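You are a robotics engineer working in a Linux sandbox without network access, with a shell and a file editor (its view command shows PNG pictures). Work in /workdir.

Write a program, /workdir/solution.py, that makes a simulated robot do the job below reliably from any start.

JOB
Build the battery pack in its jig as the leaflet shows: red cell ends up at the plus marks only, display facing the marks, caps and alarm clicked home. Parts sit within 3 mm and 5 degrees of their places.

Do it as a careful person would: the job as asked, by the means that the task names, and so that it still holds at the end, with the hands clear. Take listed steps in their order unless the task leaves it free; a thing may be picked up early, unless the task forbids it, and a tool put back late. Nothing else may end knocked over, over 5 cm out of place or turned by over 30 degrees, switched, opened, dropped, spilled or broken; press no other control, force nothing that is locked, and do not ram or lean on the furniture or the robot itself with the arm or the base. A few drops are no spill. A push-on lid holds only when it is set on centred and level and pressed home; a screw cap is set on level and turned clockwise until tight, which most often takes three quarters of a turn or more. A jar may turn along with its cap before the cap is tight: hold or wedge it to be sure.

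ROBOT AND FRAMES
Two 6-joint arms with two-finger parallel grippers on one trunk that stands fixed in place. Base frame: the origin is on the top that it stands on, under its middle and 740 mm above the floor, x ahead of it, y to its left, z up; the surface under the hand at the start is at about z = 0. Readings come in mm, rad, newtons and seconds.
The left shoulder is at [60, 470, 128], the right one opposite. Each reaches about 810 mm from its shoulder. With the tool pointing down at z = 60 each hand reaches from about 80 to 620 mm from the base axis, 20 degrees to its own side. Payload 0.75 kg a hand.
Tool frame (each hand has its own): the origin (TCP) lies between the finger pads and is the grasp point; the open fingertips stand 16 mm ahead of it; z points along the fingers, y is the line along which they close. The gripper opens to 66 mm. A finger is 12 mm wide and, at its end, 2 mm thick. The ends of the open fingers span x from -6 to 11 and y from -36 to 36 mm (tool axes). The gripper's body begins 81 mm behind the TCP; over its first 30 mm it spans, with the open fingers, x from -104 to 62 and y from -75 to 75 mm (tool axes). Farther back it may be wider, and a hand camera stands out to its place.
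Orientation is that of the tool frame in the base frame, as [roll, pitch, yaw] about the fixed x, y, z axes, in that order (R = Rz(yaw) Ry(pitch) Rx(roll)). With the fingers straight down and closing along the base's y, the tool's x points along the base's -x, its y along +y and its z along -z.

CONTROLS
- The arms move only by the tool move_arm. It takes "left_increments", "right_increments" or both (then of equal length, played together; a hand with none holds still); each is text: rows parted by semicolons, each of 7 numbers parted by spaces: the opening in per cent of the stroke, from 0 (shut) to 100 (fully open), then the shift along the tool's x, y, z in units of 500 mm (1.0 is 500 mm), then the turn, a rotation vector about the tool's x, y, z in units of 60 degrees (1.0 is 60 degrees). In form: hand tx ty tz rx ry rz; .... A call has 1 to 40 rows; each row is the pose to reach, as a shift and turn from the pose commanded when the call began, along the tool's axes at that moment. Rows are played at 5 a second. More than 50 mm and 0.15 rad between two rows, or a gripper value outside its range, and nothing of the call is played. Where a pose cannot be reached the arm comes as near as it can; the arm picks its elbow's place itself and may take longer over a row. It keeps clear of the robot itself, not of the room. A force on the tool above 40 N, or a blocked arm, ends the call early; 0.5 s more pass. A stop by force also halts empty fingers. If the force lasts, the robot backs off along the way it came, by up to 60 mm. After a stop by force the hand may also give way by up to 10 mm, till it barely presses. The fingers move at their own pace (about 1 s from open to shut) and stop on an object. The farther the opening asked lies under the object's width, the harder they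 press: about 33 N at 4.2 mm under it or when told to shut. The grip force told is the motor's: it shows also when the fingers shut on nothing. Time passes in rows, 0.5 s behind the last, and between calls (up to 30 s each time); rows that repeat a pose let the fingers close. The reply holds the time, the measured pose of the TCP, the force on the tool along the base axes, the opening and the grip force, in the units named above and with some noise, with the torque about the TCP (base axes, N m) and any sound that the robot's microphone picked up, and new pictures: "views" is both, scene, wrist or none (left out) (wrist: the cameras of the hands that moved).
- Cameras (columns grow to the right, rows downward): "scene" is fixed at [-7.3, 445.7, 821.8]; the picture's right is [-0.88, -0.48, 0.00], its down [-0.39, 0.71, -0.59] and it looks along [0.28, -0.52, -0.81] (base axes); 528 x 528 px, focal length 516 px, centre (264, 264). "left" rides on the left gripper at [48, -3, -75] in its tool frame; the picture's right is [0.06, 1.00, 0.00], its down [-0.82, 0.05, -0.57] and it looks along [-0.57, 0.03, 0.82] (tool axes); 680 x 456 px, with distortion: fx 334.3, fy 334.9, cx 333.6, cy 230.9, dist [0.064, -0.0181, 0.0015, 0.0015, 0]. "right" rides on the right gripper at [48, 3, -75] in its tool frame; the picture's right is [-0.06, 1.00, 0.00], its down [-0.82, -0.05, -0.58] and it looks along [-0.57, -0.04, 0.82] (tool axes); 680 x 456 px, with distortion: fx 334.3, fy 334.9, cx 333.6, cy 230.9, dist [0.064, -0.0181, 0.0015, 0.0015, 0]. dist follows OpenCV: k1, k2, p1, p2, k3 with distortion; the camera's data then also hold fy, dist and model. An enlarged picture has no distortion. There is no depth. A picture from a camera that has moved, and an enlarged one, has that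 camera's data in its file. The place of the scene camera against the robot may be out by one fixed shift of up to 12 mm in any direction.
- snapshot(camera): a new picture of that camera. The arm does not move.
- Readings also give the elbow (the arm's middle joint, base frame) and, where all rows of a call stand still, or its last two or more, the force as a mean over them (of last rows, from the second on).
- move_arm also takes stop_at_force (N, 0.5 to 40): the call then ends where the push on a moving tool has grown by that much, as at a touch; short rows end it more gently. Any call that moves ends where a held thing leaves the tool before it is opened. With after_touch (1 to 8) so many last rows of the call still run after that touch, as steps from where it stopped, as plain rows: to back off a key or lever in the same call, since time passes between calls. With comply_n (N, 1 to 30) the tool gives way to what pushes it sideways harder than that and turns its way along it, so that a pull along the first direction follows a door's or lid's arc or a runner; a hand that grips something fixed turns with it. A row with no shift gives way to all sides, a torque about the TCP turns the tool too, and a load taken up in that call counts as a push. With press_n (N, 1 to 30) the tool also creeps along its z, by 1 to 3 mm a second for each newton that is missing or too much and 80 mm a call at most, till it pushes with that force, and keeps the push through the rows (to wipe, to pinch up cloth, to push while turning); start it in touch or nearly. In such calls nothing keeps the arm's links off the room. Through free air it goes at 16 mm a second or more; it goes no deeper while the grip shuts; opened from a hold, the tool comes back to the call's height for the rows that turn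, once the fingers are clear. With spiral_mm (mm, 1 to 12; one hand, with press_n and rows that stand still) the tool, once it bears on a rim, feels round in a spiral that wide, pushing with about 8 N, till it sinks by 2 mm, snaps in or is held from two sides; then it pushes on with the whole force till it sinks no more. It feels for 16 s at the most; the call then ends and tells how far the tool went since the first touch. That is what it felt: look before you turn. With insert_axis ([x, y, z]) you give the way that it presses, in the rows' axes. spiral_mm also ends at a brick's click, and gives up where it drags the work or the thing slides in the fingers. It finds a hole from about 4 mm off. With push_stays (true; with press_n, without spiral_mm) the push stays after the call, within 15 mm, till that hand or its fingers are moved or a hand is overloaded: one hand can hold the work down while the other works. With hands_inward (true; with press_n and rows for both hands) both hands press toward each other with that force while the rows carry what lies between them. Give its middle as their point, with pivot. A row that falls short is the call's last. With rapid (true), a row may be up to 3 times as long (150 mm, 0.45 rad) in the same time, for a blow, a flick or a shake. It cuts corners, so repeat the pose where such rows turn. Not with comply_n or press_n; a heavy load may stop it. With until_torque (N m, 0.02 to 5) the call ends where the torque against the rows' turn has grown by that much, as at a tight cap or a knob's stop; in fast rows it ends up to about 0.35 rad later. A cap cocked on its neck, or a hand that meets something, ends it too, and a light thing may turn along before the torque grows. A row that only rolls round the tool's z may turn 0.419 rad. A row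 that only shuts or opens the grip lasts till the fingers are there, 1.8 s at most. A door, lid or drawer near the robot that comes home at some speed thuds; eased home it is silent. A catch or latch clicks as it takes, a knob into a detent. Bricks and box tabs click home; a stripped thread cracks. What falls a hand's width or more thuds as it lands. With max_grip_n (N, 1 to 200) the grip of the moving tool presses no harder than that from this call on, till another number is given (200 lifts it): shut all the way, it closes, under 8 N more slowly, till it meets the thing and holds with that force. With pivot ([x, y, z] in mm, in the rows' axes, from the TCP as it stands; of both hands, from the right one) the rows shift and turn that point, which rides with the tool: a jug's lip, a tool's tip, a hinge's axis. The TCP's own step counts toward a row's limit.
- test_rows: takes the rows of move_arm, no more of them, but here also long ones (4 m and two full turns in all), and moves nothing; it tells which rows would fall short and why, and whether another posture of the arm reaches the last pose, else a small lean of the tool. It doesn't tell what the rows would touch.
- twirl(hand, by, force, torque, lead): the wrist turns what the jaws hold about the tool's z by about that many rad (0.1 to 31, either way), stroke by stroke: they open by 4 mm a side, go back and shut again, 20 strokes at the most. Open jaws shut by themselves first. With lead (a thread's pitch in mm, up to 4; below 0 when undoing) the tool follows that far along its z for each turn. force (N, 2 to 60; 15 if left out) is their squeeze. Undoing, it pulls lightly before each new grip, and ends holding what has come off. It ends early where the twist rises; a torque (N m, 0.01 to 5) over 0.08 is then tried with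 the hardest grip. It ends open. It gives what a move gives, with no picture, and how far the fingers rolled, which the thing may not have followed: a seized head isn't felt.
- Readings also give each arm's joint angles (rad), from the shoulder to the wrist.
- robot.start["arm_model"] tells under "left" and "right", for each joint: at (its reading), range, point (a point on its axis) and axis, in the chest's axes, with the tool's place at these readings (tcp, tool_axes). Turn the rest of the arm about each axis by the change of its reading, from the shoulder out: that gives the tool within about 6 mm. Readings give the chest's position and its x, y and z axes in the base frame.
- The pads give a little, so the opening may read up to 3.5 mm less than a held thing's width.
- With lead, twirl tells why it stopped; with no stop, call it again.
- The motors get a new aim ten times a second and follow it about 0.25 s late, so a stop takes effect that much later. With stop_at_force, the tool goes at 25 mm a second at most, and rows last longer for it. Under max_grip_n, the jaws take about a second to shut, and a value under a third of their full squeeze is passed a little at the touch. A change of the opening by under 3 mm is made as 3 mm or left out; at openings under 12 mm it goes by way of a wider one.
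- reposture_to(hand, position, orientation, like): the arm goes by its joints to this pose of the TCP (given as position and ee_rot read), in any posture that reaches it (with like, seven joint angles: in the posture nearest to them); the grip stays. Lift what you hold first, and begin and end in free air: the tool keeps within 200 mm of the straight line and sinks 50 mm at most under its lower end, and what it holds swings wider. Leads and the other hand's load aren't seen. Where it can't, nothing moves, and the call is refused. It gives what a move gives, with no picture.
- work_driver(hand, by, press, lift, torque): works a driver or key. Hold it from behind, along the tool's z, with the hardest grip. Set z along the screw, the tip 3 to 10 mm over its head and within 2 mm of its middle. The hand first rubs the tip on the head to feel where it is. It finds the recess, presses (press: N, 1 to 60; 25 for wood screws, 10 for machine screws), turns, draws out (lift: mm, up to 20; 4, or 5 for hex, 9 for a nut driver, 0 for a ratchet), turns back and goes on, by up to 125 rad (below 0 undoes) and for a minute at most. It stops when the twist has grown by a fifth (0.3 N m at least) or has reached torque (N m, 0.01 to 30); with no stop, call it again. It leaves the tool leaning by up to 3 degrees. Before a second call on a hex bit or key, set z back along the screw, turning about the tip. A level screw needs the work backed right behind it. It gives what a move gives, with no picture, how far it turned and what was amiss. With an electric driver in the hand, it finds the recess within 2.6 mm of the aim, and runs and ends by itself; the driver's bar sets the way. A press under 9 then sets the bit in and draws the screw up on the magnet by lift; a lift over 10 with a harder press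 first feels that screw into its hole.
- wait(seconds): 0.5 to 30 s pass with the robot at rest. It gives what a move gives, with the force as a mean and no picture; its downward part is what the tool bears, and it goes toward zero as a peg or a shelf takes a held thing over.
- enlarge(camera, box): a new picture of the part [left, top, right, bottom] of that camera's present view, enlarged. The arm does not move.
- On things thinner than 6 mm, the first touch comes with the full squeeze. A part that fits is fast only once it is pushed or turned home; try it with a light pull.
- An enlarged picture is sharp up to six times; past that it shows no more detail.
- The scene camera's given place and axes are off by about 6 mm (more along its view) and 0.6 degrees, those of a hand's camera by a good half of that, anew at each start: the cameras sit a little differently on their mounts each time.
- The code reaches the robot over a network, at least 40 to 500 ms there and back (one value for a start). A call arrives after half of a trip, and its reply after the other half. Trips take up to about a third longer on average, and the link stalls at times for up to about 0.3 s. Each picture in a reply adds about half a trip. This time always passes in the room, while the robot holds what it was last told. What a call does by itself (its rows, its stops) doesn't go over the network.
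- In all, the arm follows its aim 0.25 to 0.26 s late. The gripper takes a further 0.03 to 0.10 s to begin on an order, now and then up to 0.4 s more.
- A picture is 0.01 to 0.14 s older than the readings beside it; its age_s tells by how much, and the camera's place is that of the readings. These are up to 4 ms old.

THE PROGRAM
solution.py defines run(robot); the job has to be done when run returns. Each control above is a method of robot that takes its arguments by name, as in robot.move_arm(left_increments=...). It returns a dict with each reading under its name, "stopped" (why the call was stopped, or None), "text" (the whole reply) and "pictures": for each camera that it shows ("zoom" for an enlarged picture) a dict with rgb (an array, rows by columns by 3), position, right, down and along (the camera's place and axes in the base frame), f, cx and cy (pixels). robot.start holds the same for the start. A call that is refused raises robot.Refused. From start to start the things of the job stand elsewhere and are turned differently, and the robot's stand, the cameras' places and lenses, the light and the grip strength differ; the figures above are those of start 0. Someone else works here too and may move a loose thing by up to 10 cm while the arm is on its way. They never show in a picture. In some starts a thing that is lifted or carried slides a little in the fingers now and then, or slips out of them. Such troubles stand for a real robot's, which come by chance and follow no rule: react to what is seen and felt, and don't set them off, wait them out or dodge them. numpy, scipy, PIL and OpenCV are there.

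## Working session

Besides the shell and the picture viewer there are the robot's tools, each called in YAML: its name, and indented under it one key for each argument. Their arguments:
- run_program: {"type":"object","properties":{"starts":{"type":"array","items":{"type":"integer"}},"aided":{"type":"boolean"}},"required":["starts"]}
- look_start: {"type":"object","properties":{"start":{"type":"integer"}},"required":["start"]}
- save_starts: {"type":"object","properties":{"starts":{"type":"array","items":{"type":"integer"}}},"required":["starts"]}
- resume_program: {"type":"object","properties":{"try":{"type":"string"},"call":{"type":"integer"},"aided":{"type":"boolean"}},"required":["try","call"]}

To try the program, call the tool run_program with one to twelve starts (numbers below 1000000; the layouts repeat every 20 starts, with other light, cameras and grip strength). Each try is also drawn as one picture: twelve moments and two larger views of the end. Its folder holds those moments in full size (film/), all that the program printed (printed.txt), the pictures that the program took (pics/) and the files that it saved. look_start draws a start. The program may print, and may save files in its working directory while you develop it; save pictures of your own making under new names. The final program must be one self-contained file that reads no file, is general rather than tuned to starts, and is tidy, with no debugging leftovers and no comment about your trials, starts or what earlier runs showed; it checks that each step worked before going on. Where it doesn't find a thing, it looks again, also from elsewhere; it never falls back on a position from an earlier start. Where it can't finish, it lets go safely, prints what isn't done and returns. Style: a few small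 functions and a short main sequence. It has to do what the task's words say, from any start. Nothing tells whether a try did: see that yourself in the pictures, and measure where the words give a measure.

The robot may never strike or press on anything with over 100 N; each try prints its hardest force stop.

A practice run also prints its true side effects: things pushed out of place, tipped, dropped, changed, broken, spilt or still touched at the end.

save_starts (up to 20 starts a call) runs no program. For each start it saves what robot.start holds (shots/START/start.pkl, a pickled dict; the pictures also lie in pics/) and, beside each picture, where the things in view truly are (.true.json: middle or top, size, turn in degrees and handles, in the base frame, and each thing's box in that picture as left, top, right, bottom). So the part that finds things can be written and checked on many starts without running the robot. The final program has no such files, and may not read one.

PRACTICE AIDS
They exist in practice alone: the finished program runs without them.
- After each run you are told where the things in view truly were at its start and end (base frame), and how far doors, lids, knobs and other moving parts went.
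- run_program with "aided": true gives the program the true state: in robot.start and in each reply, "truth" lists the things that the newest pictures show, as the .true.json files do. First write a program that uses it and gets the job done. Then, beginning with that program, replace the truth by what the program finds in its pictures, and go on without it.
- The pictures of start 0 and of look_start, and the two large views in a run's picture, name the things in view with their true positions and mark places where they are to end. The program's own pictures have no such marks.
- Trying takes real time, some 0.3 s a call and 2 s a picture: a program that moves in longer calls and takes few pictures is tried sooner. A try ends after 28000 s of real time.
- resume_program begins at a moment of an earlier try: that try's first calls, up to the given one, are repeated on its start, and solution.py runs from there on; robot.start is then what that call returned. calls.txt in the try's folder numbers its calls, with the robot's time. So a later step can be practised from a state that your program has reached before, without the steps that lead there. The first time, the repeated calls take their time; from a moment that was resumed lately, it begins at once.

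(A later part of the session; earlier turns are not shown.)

run_program:
  starts: [440,441,442,443,444,445,446,447,448,449]
  aided: false

```text
start 440: the program ran to its end; ended at 1664 s after 1220 calls; force stops 0; side effects: none; picture: runs/030_start440/film.png
truly, at the start (base frame, mm): battery cell middle [265.0, 207.0, 44.0], turned -90.0 degrees; battery cell middle [265.0, 117.0, 44.0], turned -65.0 degrees; battery cell middle [397.0, 176.0, 44.0], turned 27.0 degrees; battery cell middle [265.0, 162.0, 44.0], turned -15.0 degrees; battery cell middle [379.0, 113.0, 44.0], turned 44.0 degrees; battery cell middle [325.0, 207.0, 44.0], turned 35.0 degrees; cell spacer middle [165.0, 83.0, 8.0], turned 80.0 degrees; contact board middle [423.0, -137.0, 27.0], turned -90.0 degrees; lock cap middle [201.0, -141.0, 16.0], turned 89.0 degrees; lock cap middle [210.0, -204.0, 16.0], turned 16.0 degrees; socket cap middle [258.0, -297.0, 16.0], turned 159.0 degrees; voltage alarm middle [285.0, -215.0, 25.0], turned -90.0 degrees; cell case middle [282.0, -25.0, 52.0], turned -90.0 degrees; green project board middle [327.0, -25.0, 12.0], turned -90.0 degrees; blue club t-shirt middle [342.0, 426.0, 39.0], its own corners (two of the hem, then the upper outer ends) [[346.0, 507.0, 6.0], [365.0, 431.0, 5.0], [243.0, 410.0, 5.0], [415.0, 487.0, 7.0]], the middle of its top edge [289.0, 334.0, 6.0], 17% lying open; battery pack leaflet middle [599.0, 1.0, 133.0], turned -98.0 degrees
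truly, at the end (base frame, mm): battery cell middle [282.0, -12.0, 48.0], turned -51.0 degrees; battery cell middle [283.0, -37.0, 48.0], turned -175.0 degrees; battery cell middle [283.0, -62.0, 48.0], turned -106.0 degrees; battery cell middle [282.0, 13.0, 48.0], turned 49.0 degrees; battery cell middle [282.0, 38.0, 48.0], turned -21.0 degrees; battery cell middle [283.0, -87.0, 48.0], turned -58.0 degrees; cell spacer middle [283.0, -25.0, 75.0], turned 90.0 degrees; contact board middle [282.0, -24.0, 92.0], turned -90.0 degrees; lock cap middle [282.0, 59.0, 94.0], turned -163.0 degrees; lock cap middle [282.0, -108.0, 94.0], turned 10.0 degrees; socket cap middle [282.0, 16.0, 102.0], turned 89.0 degrees; voltage alarm middle [282.0, -56.0, 102.0], turned -90.0 degrees; blue club t-shirt middle [342.0, 426.0, 39.0], its own corners (two of the hem, then the upper outer ends) [[346.0, 507.0, 6.0], [365.0, 431.0, 5.0], [243.0, 410.0, 5.0], [415.0, 487.0, 7.0]], the middle of its top edge [289.0, 334.0, 6.0], 17% lying open; shirt tub middle [332.0, 435.0, 43.0], turned -180.0 degrees; landing pad middle [308.0, -463.0, 24.0], its own corners [[316.0, -469.0, 1.0], [233.0, -375.0, 10.0], [296.0, -412.0, 90.0], [411.0, -577.0, 1.0]], 19% lying open; cell case middle [282.0, -25.0, 52.0], turned -90.0 degrees
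The pack is built.

start 441: the program ran to its end; ended at 2209 s after 1280 calls; force stops 0; side effects: none; picture: runs/030_start441/film.png
truly, at the start (base frame, mm): battery cell middle [298.0, 274.0, 35.0], turned 23.0 degrees; battery cell middle [265.0, 117.0, 44.0], turned -65.0 degrees; battery cell middle [427.0, 174.0, 44.0], turned -16.0 degrees; battery cell middle [265.0, 162.0, 44.0], turned -15.0 degrees; battery cell middle [389.0, 146.0, 44.0], turned -94.0 degrees; battery cell middle [325.0, 207.0, 44.0], turned 35.0 degrees; cell spacer middle [307.0, -304.0, 15.0], turned 176.0 degrees; contact board middle [423.0, -137.0, 27.0], turned -90.0 degrees; lock cap middle [91.0, -157.0, 7.0], turned -120.0 degrees; lock cap middle [88.0, -92.0, 7.0], turned 106.0 degrees; socket cap middle [128.0, -249.0, 7.0], turned -11.0 degrees; voltage alarm middle [265.0, -183.0, 16.0], turned 59.0 degrees; cell case middle [282.0, -25.0, 52.0], turned -90.0 degrees; green project board middle [327.0, -25.0, 12.0], turned -90.0 degrees; battery pack leaflet middle [589.0, -48.0, 133.0], turned -94.0 degrees; blue club t-shirt middle [342.0, 426.0, 39.0], its own corners (two of the hem, then the upper outer ends) [[347.0, 507.0, 6.0], [365.0, 431.0, 5.0], [244.0, 410.0, 5.0], [415.0, 487.0, 7.0]], the middle of its top edge [289.0, 334.0, 6.0], 17% lying open
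truly, at the end (base frame, mm): battery cell middle [283.0, 38.0, 48.0], turned 31.0 degrees; battery cell middle [283.0, -37.0, 48.0], turned -49.0 degrees; battery cell middle [283.0, -12.0, 48.0], turned -55.0 degrees; battery cell middle [283.0, -62.0, 48.0], turned 130.0 degrees; battery cell middle [283.0, -87.0, 48.0], turned 88.0 degrees; cell spacer middle [283.0, -24.0, 75.0], turned 90.0 degrees; contact board middle [283.0, -24.0, 92.0], turned -90.0 degrees; lock cap middle [283.0, 59.0, 94.0], turned 125.0 degrees; lock cap middle [283.0, -108.0, 94.0], turned 39.0 degrees; socket cap middle [283.0, 16.0, 102.0], turned 90.0 degrees; voltage alarm middle [283.0, -56.0, 102.0], turned -90.0 degrees; blue club t-shirt middle [342.0, 426.0, 39.0], its own corners (two of the hem, then the upper outer ends) [[347.0, 507.0, 6.0], [365.0, 431.0, 5.0], [244.0, 410.0, 5.0], [415.0, 487.0, 7.0]], the middle of its top edge [289.0, 334.0, 6.0], 17% lying open; shirt tub middle [332.0, 435.0, 43.0], turned 180.0 degrees; landing pad middle [307.0, -463.0, 24.0], its own corners [[316.0, -469.0, 1.0], [233.0, -375.0, 10.0], [296.0, -412.0, 90.0], [411.0, -577.0, 1.0]], 19% lying open; cell case middle [283.0, -25.0, 52.0], turned -90.0 degrees
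The pack is built.

start 442: the program ran to its end; ended at 1873 s after 1291 calls; force stops 0; side effects: none; picture: runs/030_start442/film.png
truly, at the start (base frame, mm): battery cell middle [208.0, 220.0, 44.0], turned 58.0 degrees; battery cell middle [265.0, 117.0, 44.0], turned -65.0 degrees; battery cell middle [386.0, 155.0, 44.0], turned 147.0 degrees; battery cell middle [265.0, 162.0, 44.0], turned -15.0 degrees; battery cell middle [376.0, 105.0, 44.0], turned -15.0 degrees; battery cell middle [325.0, 207.0, 44.0], turned 35.0 degrees; cell spacer middle [363.0, -137.0, 26.0], turned -90.0 degrees; contact board middle [177.0, -72.0, 12.0], turned 94.0 degrees; lock cap middle [280.0, -173.0, 16.0], turned 93.0 degrees; lock cap middle [182.0, -213.0, 8.0], turned -94.0 degrees; socket cap middle [102.0, -209.0, 7.0], turned -25.0 degrees; voltage alarm middle [314.0, -191.0, 16.0], turned 64.0 degrees; cell case middle [282.0, -25.0, 52.0], turned -90.0 degrees; green project board middle [327.0, -25.0, 12.0], turned -90.0 degrees; battery pack leaflet middle [588.0, -16.0, 133.0], turned -87.0 degrees; landing pad middle [308.0, -463.0, 24.0], its own corners [[316.0, -469.0, 1.0], [233.0, -375.0, 10.0], [296.0, -412.0, 90.0], [411.0, -577.0, 1.0]], 19% lying open
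truly, at the end (base frame, mm): battery cell middle [283.0, -14.0, 48.0], turned 98.0 degrees; battery cell middle [283.0, 11.0, 48.0], turned -9.0 degrees; battery cell middle [283.0, -63.0, 48.0], turned 19.0 degrees; battery cell middle [283.0, -38.0, 48.0], turned -1.0 degrees; battery cell middle [283.0, 36.0, 48.0], turned 170.0 degrees; battery cell middle [283.0, -89.0, 48.0], turned 119.0 degrees; cell spacer middle [283.0, -26.0, 75.0], turned -90.0 degrees; contact board middle [282.0, -26.0, 92.0], turned -90.0 degrees; lock cap middle [283.0, -109.0, 94.0], turned 100.0 degrees; lock cap middle [282.0, 58.0, 94.0], turned 61.0 degrees; socket cap middle [282.0, 14.0, 102.0], turned 90.0 degrees; voltage alarm middle [282.0, -58.0, 102.0], turned -89.0 degrees; blue club t-shirt middle [342.0, 426.0, 39.0], its own corners (two of the hem, then the upper outer ends) [[346.0, 507.0, 6.0], [365.0, 431.0, 5.0], [243.0, 410.0, 5.0], [415.0, 487.0, 7.0]], the middle of its top edge [289.0, 334.0, 6.0], 17% lying open; shirt tub middle [332.0, 435.0, 43.0], turned -180.0 degrees; landing pad middle [308.0, -463.0, 24.0], its own corners [[316.0, -469.0, 1.0], [233.0, -375.0, 10.0], [296.0, -412.0, 90.0], [411.0, -577.0, 1.0]], 19% lying open; cell case middle [282.0, -26.0, 52.0], turned -90.0 degrees
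Trying again: the socket cap is not where it was.
The pack is built.

start 443: the program ran to its end; ended at 1732 s after 1197 calls; force stops 0; side effects: none; picture: runs/030_start443/film.png
truly, at the start (base frame, mm): battery cell middle [252.0, 245.0, 44.0], turned -25.0 degrees; battery cell middle [265.0, 117.0, 44.0], turned -65.0 degrees; battery cell middle [325.0, 162.0, 44.0], turned -40.0 degrees; battery cell middle [265.0, 162.0, 44.0], turned -15.0 degrees; battery cell middle [371.0, 71.0, 44.0], turned -175.0 degrees; battery cell middle [325.0, 207.0, 44.0], turned 35.0 degrees; cell spacer middle [347.0, -228.0, 21.0], turned 102.0 degrees; contact board middle [380.0, -43.0, 24.0], turned 50.0 degrees; lock cap middle [204.0, -172.0, 16.0], turned 28.0 degrees; socket cap middle [222.0, -233.0, 16.0], turned -122.0 degrees; voltage alarm middle [310.0, -197.0, 16.0], turned -78.0 degrees; cell case middle [282.0, -25.0, 52.0], turned -90.0 degrees; green project board middle [327.0, -25.0, 12.0], turned -90.0 degrees; battery pack leaflet middle [593.0, -37.0, 133.0], turned -84.0 degrees; blue club t-shirt middle [342.0, 426.0, 39.0], its own corners (two of the hem, then the upper outer ends) [[346.0, 507.0, 6.0], [365.0, 431.0, 5.0], [243.0, 410.0, 5.0], [415.0, 487.0, 7.0]], the middle of its top edge [289.0, 334.0, 6.0], 17% lying open; landing pad middle [308.0, -463.0, 24.0], its own corners [[316.0, -469.0, 1.0], [233.0, -375.0, 10.0], [296.0, -412.0, 90.0], [411.0, -577.0, 1.0]], 19% lying open
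truly, at the end (base frame, mm): battery cell middle [282.0, -13.0, 48.0], turned 57.0 degrees; battery cell middle [282.0, -38.0, 48.0], turned -56.0 degrees; battery cell middle [282.0, -63.0, 48.0], turned -146.0 degrees; battery cell middle [282.0, 12.0, 48.0], turned 84.0 degrees; battery cell middle [282.0, 37.0, 48.0], turned -80.0 degrees; battery cell middle [282.0, -88.0, 48.0], turned 86.0 degrees; cell spacer middle [282.0, -26.0, 75.0], turned -90.0 degrees; contact board middle [281.0, -26.0, 92.0], turned -90.0 degrees; lock cap middle [282.0, 58.0, 94.0], turned 124.0 degrees; lock cap middle [282.0, -109.0, 94.0], turned -66.0 degrees; socket cap middle [281.0, 14.0, 102.0], turned 90.0 degrees; voltage alarm middle [281.0, -58.0, 102.0], turned -91.0 degrees; blue club t-shirt middle [342.0, 426.0, 39.0], its own corners (two of the hem, then the upper outer ends) [[346.0, 507.0, 6.0], [365.0, 431.0, 5.0], [243.0, 410.0, 5.0], [415.0, 487.0, 7.0]], the middle of its top edge [289.0, 334.0, 6.0], 17% lying open; shirt tub middle [332.0, 435.0, 43.0], turned -180.0 degrees; landing pad middle [308.0, -463.0, 24.0], its own corners [[316.0, -469.0, 1.0], [233.0, -375.0, 10.0], [296.0, -412.0, 90.0], [411.0, -577.0, 1.0]], 19% lying open; cell case middle [282.0, -26.0, 52.0], turned -90.0 degrees
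Trying again: the lock cap is not where it was.
The pack is built.

start 444: the program ran to its end; ended at 3885 s after 2366 calls; force stops 0; side effects: none; picture: runs/030_start444/film.png
truly, at the start (base frame, mm): battery cell middle [302.0, 286.0, 10.0], turned 0.0 degrees; battery cell middle [265.0, 117.0, 44.0], turned -65.0 degrees; battery cell middle [427.0, 152.0, 44.0], turned -140.0 degrees; battery cell middle [265.0, 162.0, 44.0], turned -15.0 degrees; battery cell middle [405.0, 67.0, 44.0], turned -178.0 degrees; battery cell middle [325.0, 207.0, 44.0], turned 35.0 degrees; cell spacer middle [136.0, -144.0, 8.0], turned -122.0 degrees; contact board middle [392.0, -61.0, 25.0], turned -63.0 degrees; lock cap middle [244.0, -82.0, 16.0], turned -3.0 degrees; lock cap middle [252.0, -151.0, 16.0], turned 99.0 degrees; socket cap middle [137.0, -298.0, 7.0], turned 70.0 degrees; voltage alarm middle [285.0, -215.0, 25.0], turned -90.0 degrees; cell case middle [282.0, -25.0, 52.0], turned -90.0 degrees; green project board middle [327.0, -25.0, 12.0], turned -90.0 degrees; blue club t-shirt middle [342.0, 428.0, 39.0], its own corners (two of the hem, then the upper outer ends) [[347.0, 509.0, 6.0], [365.0, 433.0, 5.0], [244.0, 412.0, 5.0], [415.0, 488.0, 7.0]], the middle of its top edge [289.0, 336.0, 6.0], 17% lying open; shirt tub middle [332.0, 437.0, 43.0], turned 180.0 degrees
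truly, at the end (base frame, mm): battery cell middle [283.0, 37.0, 48.0], turned 124.0 degrees; battery cell middle [283.0, -37.0, 48.0], turned -52.0 degrees; battery cell middle [282.0, -63.0, 48.0], turned -111.0 degrees; battery cell middle [282.0, 13.0, 48.0], turned -90.0 degrees; battery cell middle [283.0, -13.0, 48.0], turned 148.0 degrees; battery cell middle [283.0, -88.0, 48.0], turned -62.0 degrees; cell spacer middle [282.0, -25.0, 75.0], turned -90.0 degrees; contact board middle [355.0, 20.0, 17.0], turned -95.0 degrees; lock cap middle [283.0, -108.0, 94.0], turned 98.0 degrees; lock cap middle [282.0, 59.0, 94.0], turned 104.0 degrees; socket cap middle [137.0, -298.0, 7.0], turned 70.0 degrees; voltage alarm middle [282.0, -62.0, 98.0], turned -90.0 degrees; blue club t-shirt middle [342.0, 428.0, 39.0], its own corners (two of the hem, then the upper outer ends) [[347.0, 509.0, 6.0], [365.0, 433.0, 5.0], [244.0, 412.0, 5.0], [415.0, 488.0, 7.0]], the middle of its top edge [289.0, 336.0, 6.0], 17% lying open; shirt tub middle [332.0, 437.0, 43.0], turned 180.0 degrees; landing pad middle [307.0, -463.0, 24.0], its own corners [[316.0, -469.0, 1.0], [233.0, -375.0, 10.0], [296.0, -412.0, 90.0], [411.0, -577.0, 1.0]], 19% lying open; cell case middle [283.0, -25.0, 52.0], turned -90.0 degrees
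Trying again: the alarm does not go in.
Trying again: the alarm is not home.
Trying again: the alarm is not where it was.
Trying again: the alarm cannot be made out.
Trying again: the alarm cannot be made out.
Trying again: the alarm cannot be made out.
Trying again: the alarm cannot be made out.
Trying again: the alarm is not where it was.
Not built in: alarm, socket cap.

start 445: the program ran to its end; ended at 1872 s after 1273 calls; force stops 0; side effects: none; picture: runs/030_start445/film.png
truly, at the start (base frame, mm): battery cell middle [212.0, 244.0, 44.0], turned -1.0 degrees; battery cell middle [265.0, 167.0, 44.0], turned -65.0 degrees; battery cell middle [366.0, 187.0, 44.0], turned -95.0 degrees; battery cell middle [265.0, 212.0, 44.0], turned -15.0 degrees; battery cell middle [321.0, 100.0, 44.0], turned -179.0 degrees; battery cell middle [325.0, 257.0, 44.0], turned 35.0 degrees; cell spacer middle [364.0, -230.0, 17.0], turned -171.0 degrees; contact board middle [423.0, -87.0, 27.0], turned -90.0 degrees; lock cap middle [228.0, -22.0, 16.0], turned 31.0 degrees; lock cap middle [108.0, -66.0, 7.0], turned -47.0 degrees; socket cap middle [97.0, -155.0, 7.0], turned 53.0 degrees; voltage alarm middle [256.0, -93.0, 16.0], turned -15.0 degrees; cell case middle [282.0, 25.0, 52.0], turned -90.0 degrees; green project board middle [327.0, 25.0, 12.0], turned -90.0 degrees; battery pack leaflet middle [580.0, 28.0, 133.0], turned -92.0 degrees; blue club t-shirt middle [342.0, 476.0, 39.0], its own corners (two of the hem, then the upper outer ends) [[346.0, 557.0, 6.0], [365.0, 481.0, 5.0], [243.0, 460.0, 5.0], [415.0, 537.0, 7.0]], the middle of its top edge [289.0, 384.0, 6.0], 17% lying open
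truly, at the end (base frame, mm): battery cell middle [283.0, 38.0, 48.0], turned 140.0 degrees; battery cell middle [283.0, 13.0, 48.0], turned -91.0 degrees; battery cell middle [283.0, -12.0, 48.0], turned -9.0 degrees; battery cell middle [282.0, 63.0, 48.0], turned -82.0 degrees; battery cell middle [283.0, 88.0, 48.0], turned 86.0 degrees; battery cell middle [283.0, -38.0, 48.0], turned -37.0 degrees; cell spacer middle [283.0, 25.0, 75.0], turned 90.0 degrees; contact board middle [282.0, 25.0, 92.0], turned -90.0 degrees; lock cap middle [282.0, 109.0, 94.0], turned -66.0 degrees; lock cap middle [283.0, -58.0, 94.0], turned -152.0 degrees; socket cap middle [282.0, 65.0, 102.0], turned 91.0 degrees; voltage alarm middle [282.0, -7.0, 102.0], turned -90.0 degrees; landing pad middle [308.0, -413.0, 24.0], its own corners [[316.0, -419.0, 1.0], [233.0, -325.0, 10.0], [296.0, -362.0, 90.0], [411.0, -527.0, 1.0]], 19% lying open; blue club t-shirt middle [342.0, 476.0, 39.0], its own corners (two of the hem, then the upper outer ends) [[346.0, 557.0, 6.0], [365.0, 481.0, 5.0], [243.0, 460.0, 5.0], [415.0, 537.0, 7.0]], the middle of its top edge [289.0, 384.0, 6.0], 17% lying open; shirt tub middle [332.0, 485.0, 43.0], turned -180.0 degrees; cell case middle [282.0, 25.0, 52.0], turned -90.0 degrees
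The pack is built.

start 446: the program ran to its end; ended at 2197 s after 1485 calls; force stops 0; side effects: none; picture: runs/030_start446/film.png
truly, at the start (base frame, mm): battery cell middle [297.0, 285.0, 10.0], turned 0.0 degrees; battery cell middle [265.0, 117.0, 44.0], turned -65.0 degrees; battery cell middle [387.0, 183.0, 44.0], turned -116.0 degrees; battery cell middle [265.0, 162.0, 44.0], turned -15.0 degrees; battery cell middle [382.0, 44.0, 44.0], turned 106.0 degrees; battery cell middle [325.0, 207.0, 44.0], turned 35.0 degrees; cell spacer middle [183.0, 36.0, 15.0], turned -67.0 degrees; contact board middle [423.0, -137.0, 27.0], turned -90.0 degrees; lock cap middle [142.0, -131.0, 7.0], turned 78.0 degrees; lock cap middle [81.0, -146.0, 7.0], turned -22.0 degrees; socket cap middle [91.0, -260.0, 7.0], turned -92.0 degrees; voltage alarm middle [276.0, -148.0, 16.0], turned -92.0 degrees; cell case middle [282.0, -25.0, 52.0], turned -90.0 degrees; blue club t-shirt middle [342.0, 428.0, 39.0], its own corners (two of the hem, then the upper outer ends) [[347.0, 509.0, 6.0], [365.0, 432.0, 5.0], [244.0, 412.0, 5.0], [415.0, 488.0, 7.0]], the middle of its top edge [289.0, 336.0, 6.0], 17% lying open; green project board middle [327.0, -25.0, 12.0], turned -90.0 degrees; shirt tub middle [332.0, 437.0, 43.0], turned 180.0 degrees
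truly, at the end (base frame, mm): battery cell middle [283.0, 37.0, 48.0], turned 84.0 degrees; battery cell middle [283.0, -88.0, 48.0], turned 166.0 degrees; battery cell middle [283.0, -63.0, 48.0], turned -23.0 degrees; battery cell middle [283.0, 12.0, 48.0], turned 5.0 degrees; battery cell middle [283.0, -13.0, 48.0], turned 60.0 degrees; battery cell middle [282.0, -38.0, 48.0], turned 50.0 degrees; cell spacer middle [283.0, -26.0, 75.0], turned 90.0 degrees; contact board middle [282.0, -26.0, 92.0], turned -90.0 degrees; lock cap middle [282.0, 58.0, 94.0], turned -147.0 degrees; lock cap middle [282.0, -109.0, 94.0], turned 127.0 degrees; socket cap middle [282.0, 14.0, 102.0], turned 90.0 degrees; voltage alarm middle [282.0, -58.0, 102.0], turned -90.0 degrees; blue club t-shirt middle [342.0, 428.0, 39.0], its own corners (two of the hem, then the upper outer ends) [[347.0, 509.0, 6.0], [365.0, 432.0, 5.0], [244.0, 412.0, 5.0], [415.0, 488.0, 7.0]], the middle of its top edge [289.0, 336.0, 6.0], 17% lying open; shirt tub middle [332.0, 437.0, 43.0], turned 180.0 degrees; landing pad middle [307.0, -463.0, 24.0], its own corners [[316.0, -469.0, 1.0], [233.0, -375.0, 10.0], [296.0, -412.0, 90.0], [411.0, -577.0, 1.0]], 19% lying open; cell case middle [282.0, -26.0, 52.0], turned -90.0 degrees
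The pack is built.

start 447: the program ran to its end; ended at 1598 s after 1183 calls; force stops 0; side effects: none; picture: runs/030_start447/film.png
truly, at the start (base frame, mm): battery cell middle [80.0, 246.0, 35.0], turned -116.0 degrees; battery cell middle [265.0, 117.0, 44.0], turned -65.0 degrees; battery cell middle [325.0, 162.0, 44.0], turned -40.0 degrees; battery cell middle [265.0, 162.0, 44.0], turned -15.0 degrees; battery cell middle [312.0, 91.0, 44.0], turned 16.0 degrees; battery cell middle [325.0, 207.0, 44.0], turned 35.0 degrees; cell spacer middle [384.0, 110.0, 17.0], turned -97.0 degrees; contact board middle [423.0, -137.0, 27.0], turned -90.0 degrees; lock cap middle [65.0, -196.0, 7.0], turned -137.0 degrees; socket cap middle [257.0, -246.0, 16.0], turned -70.0 degrees; voltage alarm middle [274.0, -181.0, 16.0], turned 26.0 degrees; cell case middle [282.0, -25.0, 52.0], turned -90.0 degrees; green project board middle [327.0, -25.0, 12.0], turned -90.0 degrees; battery pack leaflet middle [576.0, -7.0, 133.0], turned -89.0 degrees; blue club t-shirt middle [342.0, 426.0, 39.0], its own corners (two of the hem, then the upper outer ends) [[347.0, 507.0, 6.0], [365.0, 431.0, 5.0], [244.0, 410.0, 5.0], [415.0, 487.0, 7.0]], the middle of its top edge [289.0, 334.0, 6.0], 17% lying open; shirt tub middle [332.0, 435.0, 43.0], turned 180.0 degrees
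truly, at the end (base frame, mm): battery cell middle [283.0, -12.0, 48.0], turned 124.0 degrees; battery cell middle [283.0, 13.0, 48.0], turned 64.0 degrees; battery cell middle [283.0, -62.0, 48.0], turned -99.0 degrees; battery cell middle [283.0, -37.0, 48.0], turned -25.0 degrees; battery cell middle [283.0, 38.0, 48.0], turned -151.0 degrees; battery cell middle [283.0, -87.0, 48.0], turned 80.0 degrees; cell spacer middle [283.0, -24.0, 75.0], turned 90.0 degrees; contact board middle [283.0, -24.0, 92.0], turned -90.0 degrees; lock cap middle [283.0, -108.0, 94.0], turned 26.0 degrees; lock cap middle [283.0, 59.0, 94.0], turned 103.0 degrees; socket cap middle [283.0, 16.0, 102.0], turned 90.0 degrees; voltage alarm middle [283.0, -56.0, 102.0], turned -90.0 degrees; blue club t-shirt middle [342.0, 426.0, 39.0], its own corners (two of the hem, then the upper outer ends) [[347.0, 507.0, 6.0], [365.0, 431.0, 5.0], [244.0, 410.0, 5.0], [415.0, 487.0, 7.0]], the middle of its top edge [289.0, 334.0, 6.0], 17% lying open; shirt tub middle [332.0, 435.0, 43.0], turned 180.0 degrees; landing pad middle [307.0, -463.0, 24.0], its own corners [[316.0, -469.0, 1.0], [233.0, -375.0, 10.0], [296.0, -412.0, 90.0], [411.0, -577.0, 1.0]], 19% lying open; cell case middle [283.0, -24.0, 52.0], turned -90.0 degrees
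The pack is built.

start 448: the program ran to its end; ended at 2219 s after 1338 calls; force stops 0; side effects: none; picture: runs/030_start448/film.png
truly, at the start (base frame, mm): battery cell middle [143.0, 247.0, 10.0], turned -96.0 degrees; battery cell middle [265.0, 117.0, 44.0], turned -65.0 degrees; battery cell middle [325.0, 162.0, 44.0], turned -40.0 degrees; battery cell middle [265.0, 162.0, 44.0], turned -15.0 degrees; battery cell middle [358.0, 107.0, 44.0], turned 87.0 degrees; battery cell middle [325.0, 207.0, 44.0], turned 35.0 degrees; cell spacer middle [164.0, 58.0, 8.0], turned 102.0 degrees; contact board middle [423.0, -137.0, 27.0], turned -90.0 degrees; lock cap middle [140.0, -122.0, 7.0], turned -120.0 degrees; lock cap middle [217.0, -128.0, 16.0], turned -25.0 degrees; socket cap middle [175.0, -234.0, 7.0], turned -96.0 degrees; voltage alarm middle [267.0, -192.0, 16.0], turned 44.0 degrees; cell case middle [282.0, -25.0, 52.0], turned -90.0 degrees; green project board middle [327.0, -25.0, 12.0], turned -90.0 degrees; battery pack leaflet middle [593.0, -22.0, 133.0], turned -93.0 degrees; blue club t-shirt middle [342.0, 426.0, 39.0], its own corners (two of the hem, then the upper outer ends) [[346.0, 507.0, 6.0], [365.0, 431.0, 5.0], [243.0, 410.0, 5.0], [415.0, 487.0, 7.0]], the middle of its top edge [289.0, 334.0, 6.0], 17% lying open
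truly, at the end (base frame, mm): battery cell middle [282.0, 37.0, 48.0], turned 76.0 degrees; battery cell middle [282.0, 12.0, 48.0], turned -61.0 degrees; battery cell middle [282.0, -62.0, 48.0], turned -36.0 degrees; battery cell middle [282.0, -88.0, 48.0], turned -8.0 degrees; battery cell middle [282.0, -12.0, 48.0], turned -61.0 degrees; battery cell middle [282.0, -37.0, 48.0], turned 41.0 degrees; cell spacer middle [282.0, -25.0, 75.0], turned 90.0 degrees; contact board middle [281.0, -25.0, 92.0], turned -90.0 degrees; lock cap middle [282.0, -108.0, 94.0], turned 147.0 degrees; lock cap middle [282.0, 59.0, 94.0], turned 65.0 degrees; socket cap middle [281.0, 15.0, 102.0], turned 90.0 degrees; voltage alarm middle [281.0, -57.0, 102.0], turned -90.0 degrees; blue club t-shirt middle [342.0, 426.0, 39.0], its own corners (two of the hem, then the upper outer ends) [[346.0, 507.0, 6.0], [365.0, 431.0, 5.0], [243.0, 410.0, 5.0], [415.0, 487.0, 7.0]], the middle of its top edge [289.0, 334.0, 6.0], 17% lying open; shirt tub middle [332.0, 435.0, 43.0], turned -180.0 degrees; landing pad middle [308.0, -463.0, 24.0], its own corners [[316.0, -469.0, 1.0], [233.0, -375.0, 10.0], [296.0, -412.0, 90.0], [411.0, -577.0, 1.0]], 19% lying open; cell case middle [282.0, -25.0, 52.0], turned -90.0 degrees
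The pack is built.

start 449: the program ran to its end; ended at 1994 s after 1421 calls; force stops 0; side effects: none; picture: runs/030_start449/film.png
truly, at the start (base frame, mm): battery cell middle [134.0, 56.0, 35.0], turned 102.0 degrees; battery cell middle [265.0, 117.0, 44.0], turned -65.0 degrees; battery cell middle [325.0, 162.0, 44.0], turned -40.0 degrees; battery cell middle [265.0, 162.0, 44.0], turned -15.0 degrees; battery cell middle [360.0, 105.0, 44.0], turned 121.0 degrees; battery cell middle [325.0, 207.0, 44.0], turned 35.0 degrees; cell spacer middle [132.0, -145.0, 8.0], turned 57.0 degrees; contact board middle [385.0, -23.0, 23.0], turned -80.0 degrees; lock cap middle [252.0, -182.0, 16.0], turned -73.0 degrees; lock cap middle [257.0, -229.0, 16.0], turned -147.0 degrees; socket cap middle [33.0, -264.0, 7.0], turned 13.0 degrees; voltage alarm middle [316.0, -247.0, 16.0], turned -73.0 degrees; cell case middle [282.0, -25.0, 52.0], turned -90.0 degrees; green project board middle [327.0, -25.0, 12.0], turned -90.0 degrees; battery pack leaflet middle [571.0, -29.0, 133.0], turned -91.0 degrees; landing pad middle [308.0, -463.0, 24.0], its own corners [[316.0, -469.0, 1.0], [233.0, -375.0, 10.0], [296.0, -412.0, 90.0], [411.0, -577.0, 1.0]], 19% lying open
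truly, at the end (base frame, mm): battery cell middle [283.0, -61.0, 48.0], turned -51.0 degrees; battery cell middle [283.0, -37.0, 48.0], turned -40.0 degrees; battery cell middle [283.0, -11.0, 48.0], turned 39.0 degrees; battery cell middle [283.0, 14.0, 48.0], turned 81.0 degrees; battery cell middle [283.0, 39.0, 48.0], turned 2.0 degrees; battery cell middle [283.0, -87.0, 48.0], turned 76.0 degrees; cell spacer middle [283.0, -24.0, 75.0], turned 90.0 degrees; contact board middle [283.0, -24.0, 92.0], turned -90.0 degrees; lock cap middle [283.0, -108.0, 94.0], turned -46.0 degrees; lock cap middle [283.0, 59.0, 94.0], turned -61.0 degrees; socket cap middle [283.0, 16.0, 102.0], turned 90.0 degrees; voltage alarm middle [283.0, -56.0, 102.0], turned -90.0 degrees; landing pad middle [308.0, -463.0, 24.0], its own corners [[316.0, -469.0, 1.0], [233.0, -375.0, 10.0], [296.0, -412.0, 90.0], [411.0, -577.0, 1.0]], 19% lying open; cell case middle [283.0, -24.0, 52.0], turned -90.0 degrees
The pack is built.
```

View /workdir/runs/030_start444/film.png

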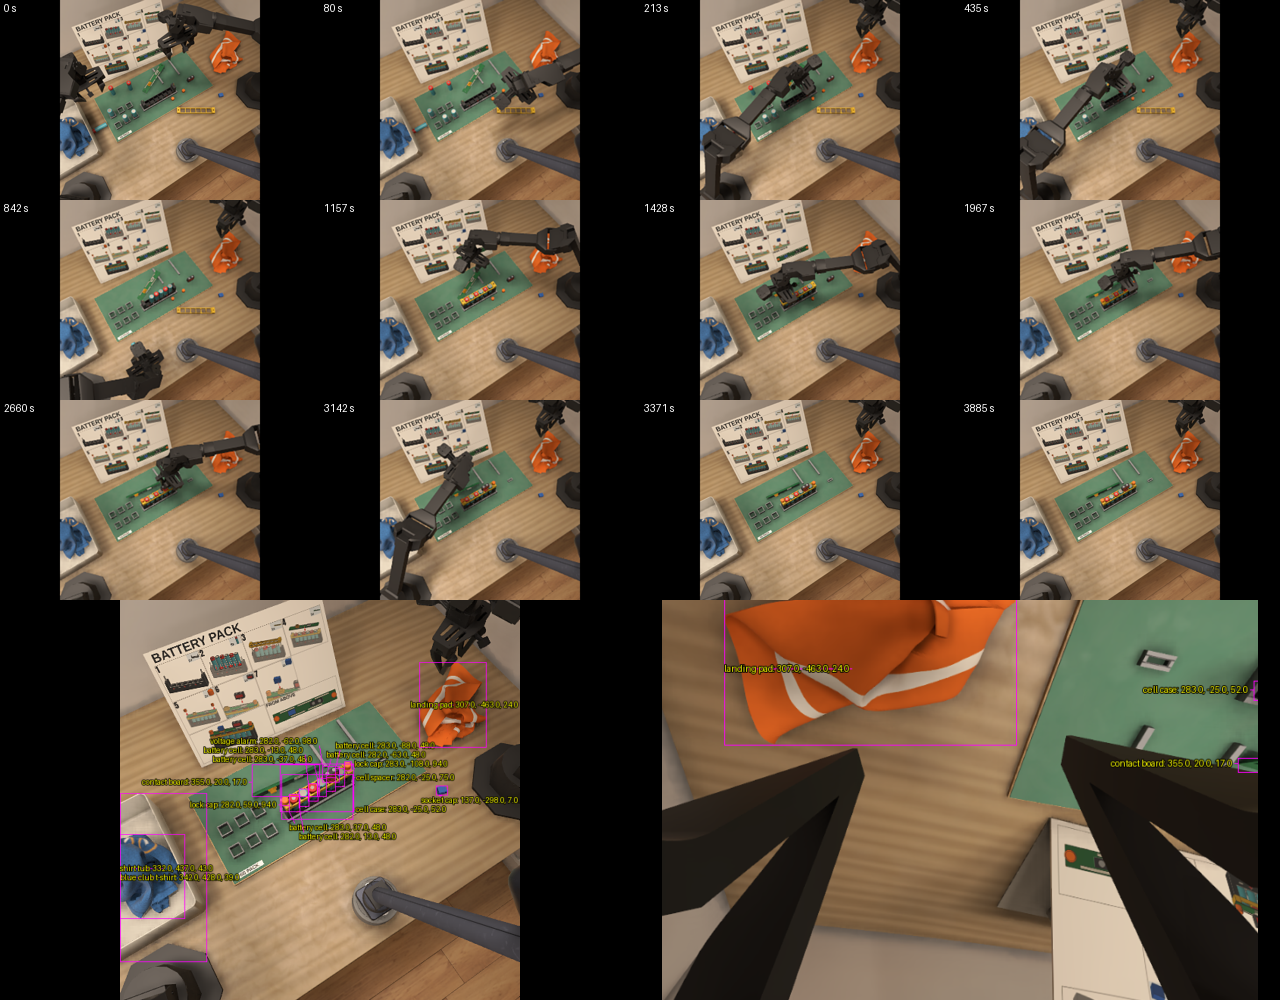

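```bash
cd /workdir && pkill -f mem.log; sort -k2 -n /tmp/mem.log | tail -2; cat dev/pm.py; ls runs/030_start444/pics/*.png | xargs -n1 basename | sort -n | tr '\n' ' ' | sed 's/.png//g' | cut -c1-3000; grep -v "move_arm$" runs/030_start444/calls.txt | head -80 | tr '\n' ';'
```

```text
15:36:31 2515 1468 286824 285956 284680
15:37:07 2539 1445 284680 283656 283252
"""python dev/pm.py cols width run n... -> /tmp/m.png from the run's pics."""
import sys, glob, cv2, numpy as np
cols, w, run = int(sys.argv[1]), int(sys.argv[2]), sys.argv[3]
ims = []
for n in sys.argv[4:]:
    f = glob.glob('/workdir/runs/%s/pics/%03d_*.png' % (run, int(n)))[0]
    im = cv2.resize(cv2.imread(f), (w, w * 456 // 680), interpolation=cv2.INTER_AREA)
    cv2.putText(im, n, (4, 20), 0, 0.7, (255, 255, 255), 2); ims.append(im)
ims += [0 * ims[0]] * (-len(ims) % cols)
cv2.imwrite('/tmp/m.png', np.vstack([np.hstack(ims[i:i + cols]) for i in range(0, len(ims), cols)]))
000_left 000_right 000_scene 004_left 006_left 012_left 015_left 018_left 020_left 023_left 029_left 037_right 040_right 044_right 048_right 052_right 055_right 057_right 063_right 071_left 072_zoom 103_left 104_zoom 161_zoom 168_left 169_zoom 200_left 201_zoom 254_zoom 259_left 260_zoom 290_left 291_zoom 340_zoom 343_left 344_zoom 373_left 374_zoom 420_zoom 423_left 424_zoom 454_left 455_zoom 504_zoom 509_left 512_left 514_left 526_zoom 555_left 556_zoom 601_left 604_left 606_left 618_zoom 645_left 646_zoom 688_left 692_left 697_left 698_zoom 726_left 727_zoom 776_zoom 786_right 798_zoom 810_right 823_zoom 848_right 849_zoom 867_zoom 890_zoom 893_right 902_zoom 912_right 922_zoom 947_right 948_zoom 986_zoom 988_right 991_right 992_zoom 995_right 996_zoom 999_right 1011_zoom 1035_right 1036_zoom 1050_right 1051_zoom 1062_right 1063_zoom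 1074_right 1075_zoom 1086_right 1087_zoom 1098_right 1099_zoom 1105_right 1106_zoom 1141_right 1144_right 1145_zoom 1148_right 1149_zoom 1152_right 1166_zoom 1193_right 1194_zoom 1228_right 1231_right 1232_zoom 1236_right 1237_zoom 1239_right 1248_zoom 1275_right 1276_zoom 1316_right 1317_zoom 1356_right 1357_zoom 1393_right 1394_zoom 1432_right 1433_zoom 1468_right 1469_zoom 1509_right 1510_zoom 1546_right 1547_zoom 1576_zoom 1590_right 1591_zoom 1633_scene 1635_left 1638_left 1643_left 1645_left 1647_left 1649_left 1652_left 1657_left 1663_right 1666_right 1669_right 1673_right 1675_right 1677_right 1680_right 1685_right 1689_right 1692_right 1693_zoom 1696_right 1697_zoom 1701_right 1715_zoom 1739_right 1740_zoom 1784_right 1787_right 1788_zoom 1791_right 1792_zoom 1796_right 1810_zoom 1839_right 1840_zoom 1888_right 1891_right 1892_zoom 1895_right 1896_zoom 1898_right 1910_zoom 1934_right 1935_zoom 1974_right 1975_zoom 2009_right 2010_zoom 2038_zoom 2052_right 2084_scene 2086_left 2089_left 2091_left 2094_left 2097_left 2099_left 2101_left 2105_left 2111_right 2114_right 2127_right 2129_right 2131_right 2133_right 2135_right 2140_right 2147_left 2150_left 2153_scene 2155_left 2157_left 2160_left 2163_left 2165_left 2167_left 2170_left 2175_left 2180_right 2182_right 2185_right 2187_right 2190_right 2192_right 2195_right 2200_right 2204_left 2208_left 2209_zoom 2212_scene 2214_left 2216_left 2219_left 2221_left 2223_left 2225_left 2228_left 2233_left 2240_right 2243_right 2246_right 2248_right 2251_right 2253_right 2255_right 2259_right 2266_left 2270_left 2271_zoom 2275_scene 2277_left 2279_left 2281_left 2284_left 2286_left 2288_left 2290_left 2294_left 2301_right 2303_right 2305_right 2307_right 2309_right 2311_right 2314_right 2316_right 2321_left 2324_left 2325_zoom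 2329_scene 2331_left 2333_left 2336_left 2338_left 2341_left 2343_left 2345_left 2350_left 2356_right 2358_right 2360_right 2363_right 2365_right 2367_right 2369_right 2373_right 2377_left 2380_left 2381_zoom 2385_scene 2387_left 2390_left 2393_left 2396_left 2398_left 2400_left 2402_left 2404_left 2408_right 2411_right 2413_right 2416_right 24
53 169.0 s enlarge;81 203.8 s enlarge;134 259.6 s enlarge;141 287.9 s enlarge;171 322.3 s enlarge;221 374.4 s enlarge;226 395.6 s enlarge;256 429.2 s enlarge;303 478.6 s enlarge;306 495.6 s enlarge;335 528.3 s enlarge;380 575.1 s enlarge;383 586.2 s enlarge;413 622.0 s enlarge;461 672.9 s enlarge;482 713.0 s enlarge;511 753.7 s enlarge;571 837.3 s enlarge;598 872.5 s enlarge;648 945.7 s enlarge;677 980.4 s enlarge;725 1030.0 s enlarge;746 1056.9 s enlarge;771 1082.5 s enlarge;796 1111.2 s enlarge;814 1130.3 s enlarge;837 1154.2 s enlarge;848 1166.4 s enlarge;868 1186.6 s enlarge;894 1215.5 s enlarge;931 1255.2 s enlarge;937 1269.5 s enlarge;941 1280.6 s enlarge;955 1301.2 s enlarge;980 1330.5 s enlarge;995 1346.2 s enlarge;1006 1358.0 s enlarge;1018 1370.7 s enlarge;1030 1383.3 s enlarge;1042 1396.2 s enlarge;1049 1403.4 s enlarge;1087 1453.0 s enlarge;1091 1464.1 s enlarge;1108 1489.5 s enlarge;1135 1524.7 s enlarge;1173 1575.5 s enlarge;1177 1603.5 s enlarge;1188 1637.8 s enlarge;1216 1669.9 s enlarge;1256 1712.0 s enlarge;1296 1752.9 s enlarge;1332 1791.2 s enlarge;1371 1831.3 s enlarge;1407 1868.3 s enlarge;1447 1909.6 s enlarge;1484 1947.8 s enlarge;1512 1976.7 s enlarge;1527 1996.8 s enlarge;1569 2041.8 s snapshot;1628 2222.5 s enlarge;1632 2248.6 s enlarge;1649 2291.4 s enlarge;1674 2321.6 s enlarge;1722 2382.8 s enlarge;1725 2402.0 s enlarge;1743 2446.8 s enlarge;1773 2485.9 s enlarge;1824 2550.2 s enlarge;1828 2574.0 s enlarge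;1842 2603.9 s enlarge;1867 2637.1 s enlarge;1906 2677.6 s enlarge;1941 2714.1 s enlarge;1969 2743.0 s enlarge;2015 2797.9 s snapshot;2083 2982.2 s snapshot;2138 3145.4 s enlarge;2141 3167.7 s snapshot;2199 3342.4 s enlarge;2203 3371.3 s snapshot;
```

```bash
cd /workdir && python dev/pm.py 3 520 030_start444 890 893 902 912 922 947 948 986 988 991 1035 1036
```

```text
(no output)
```

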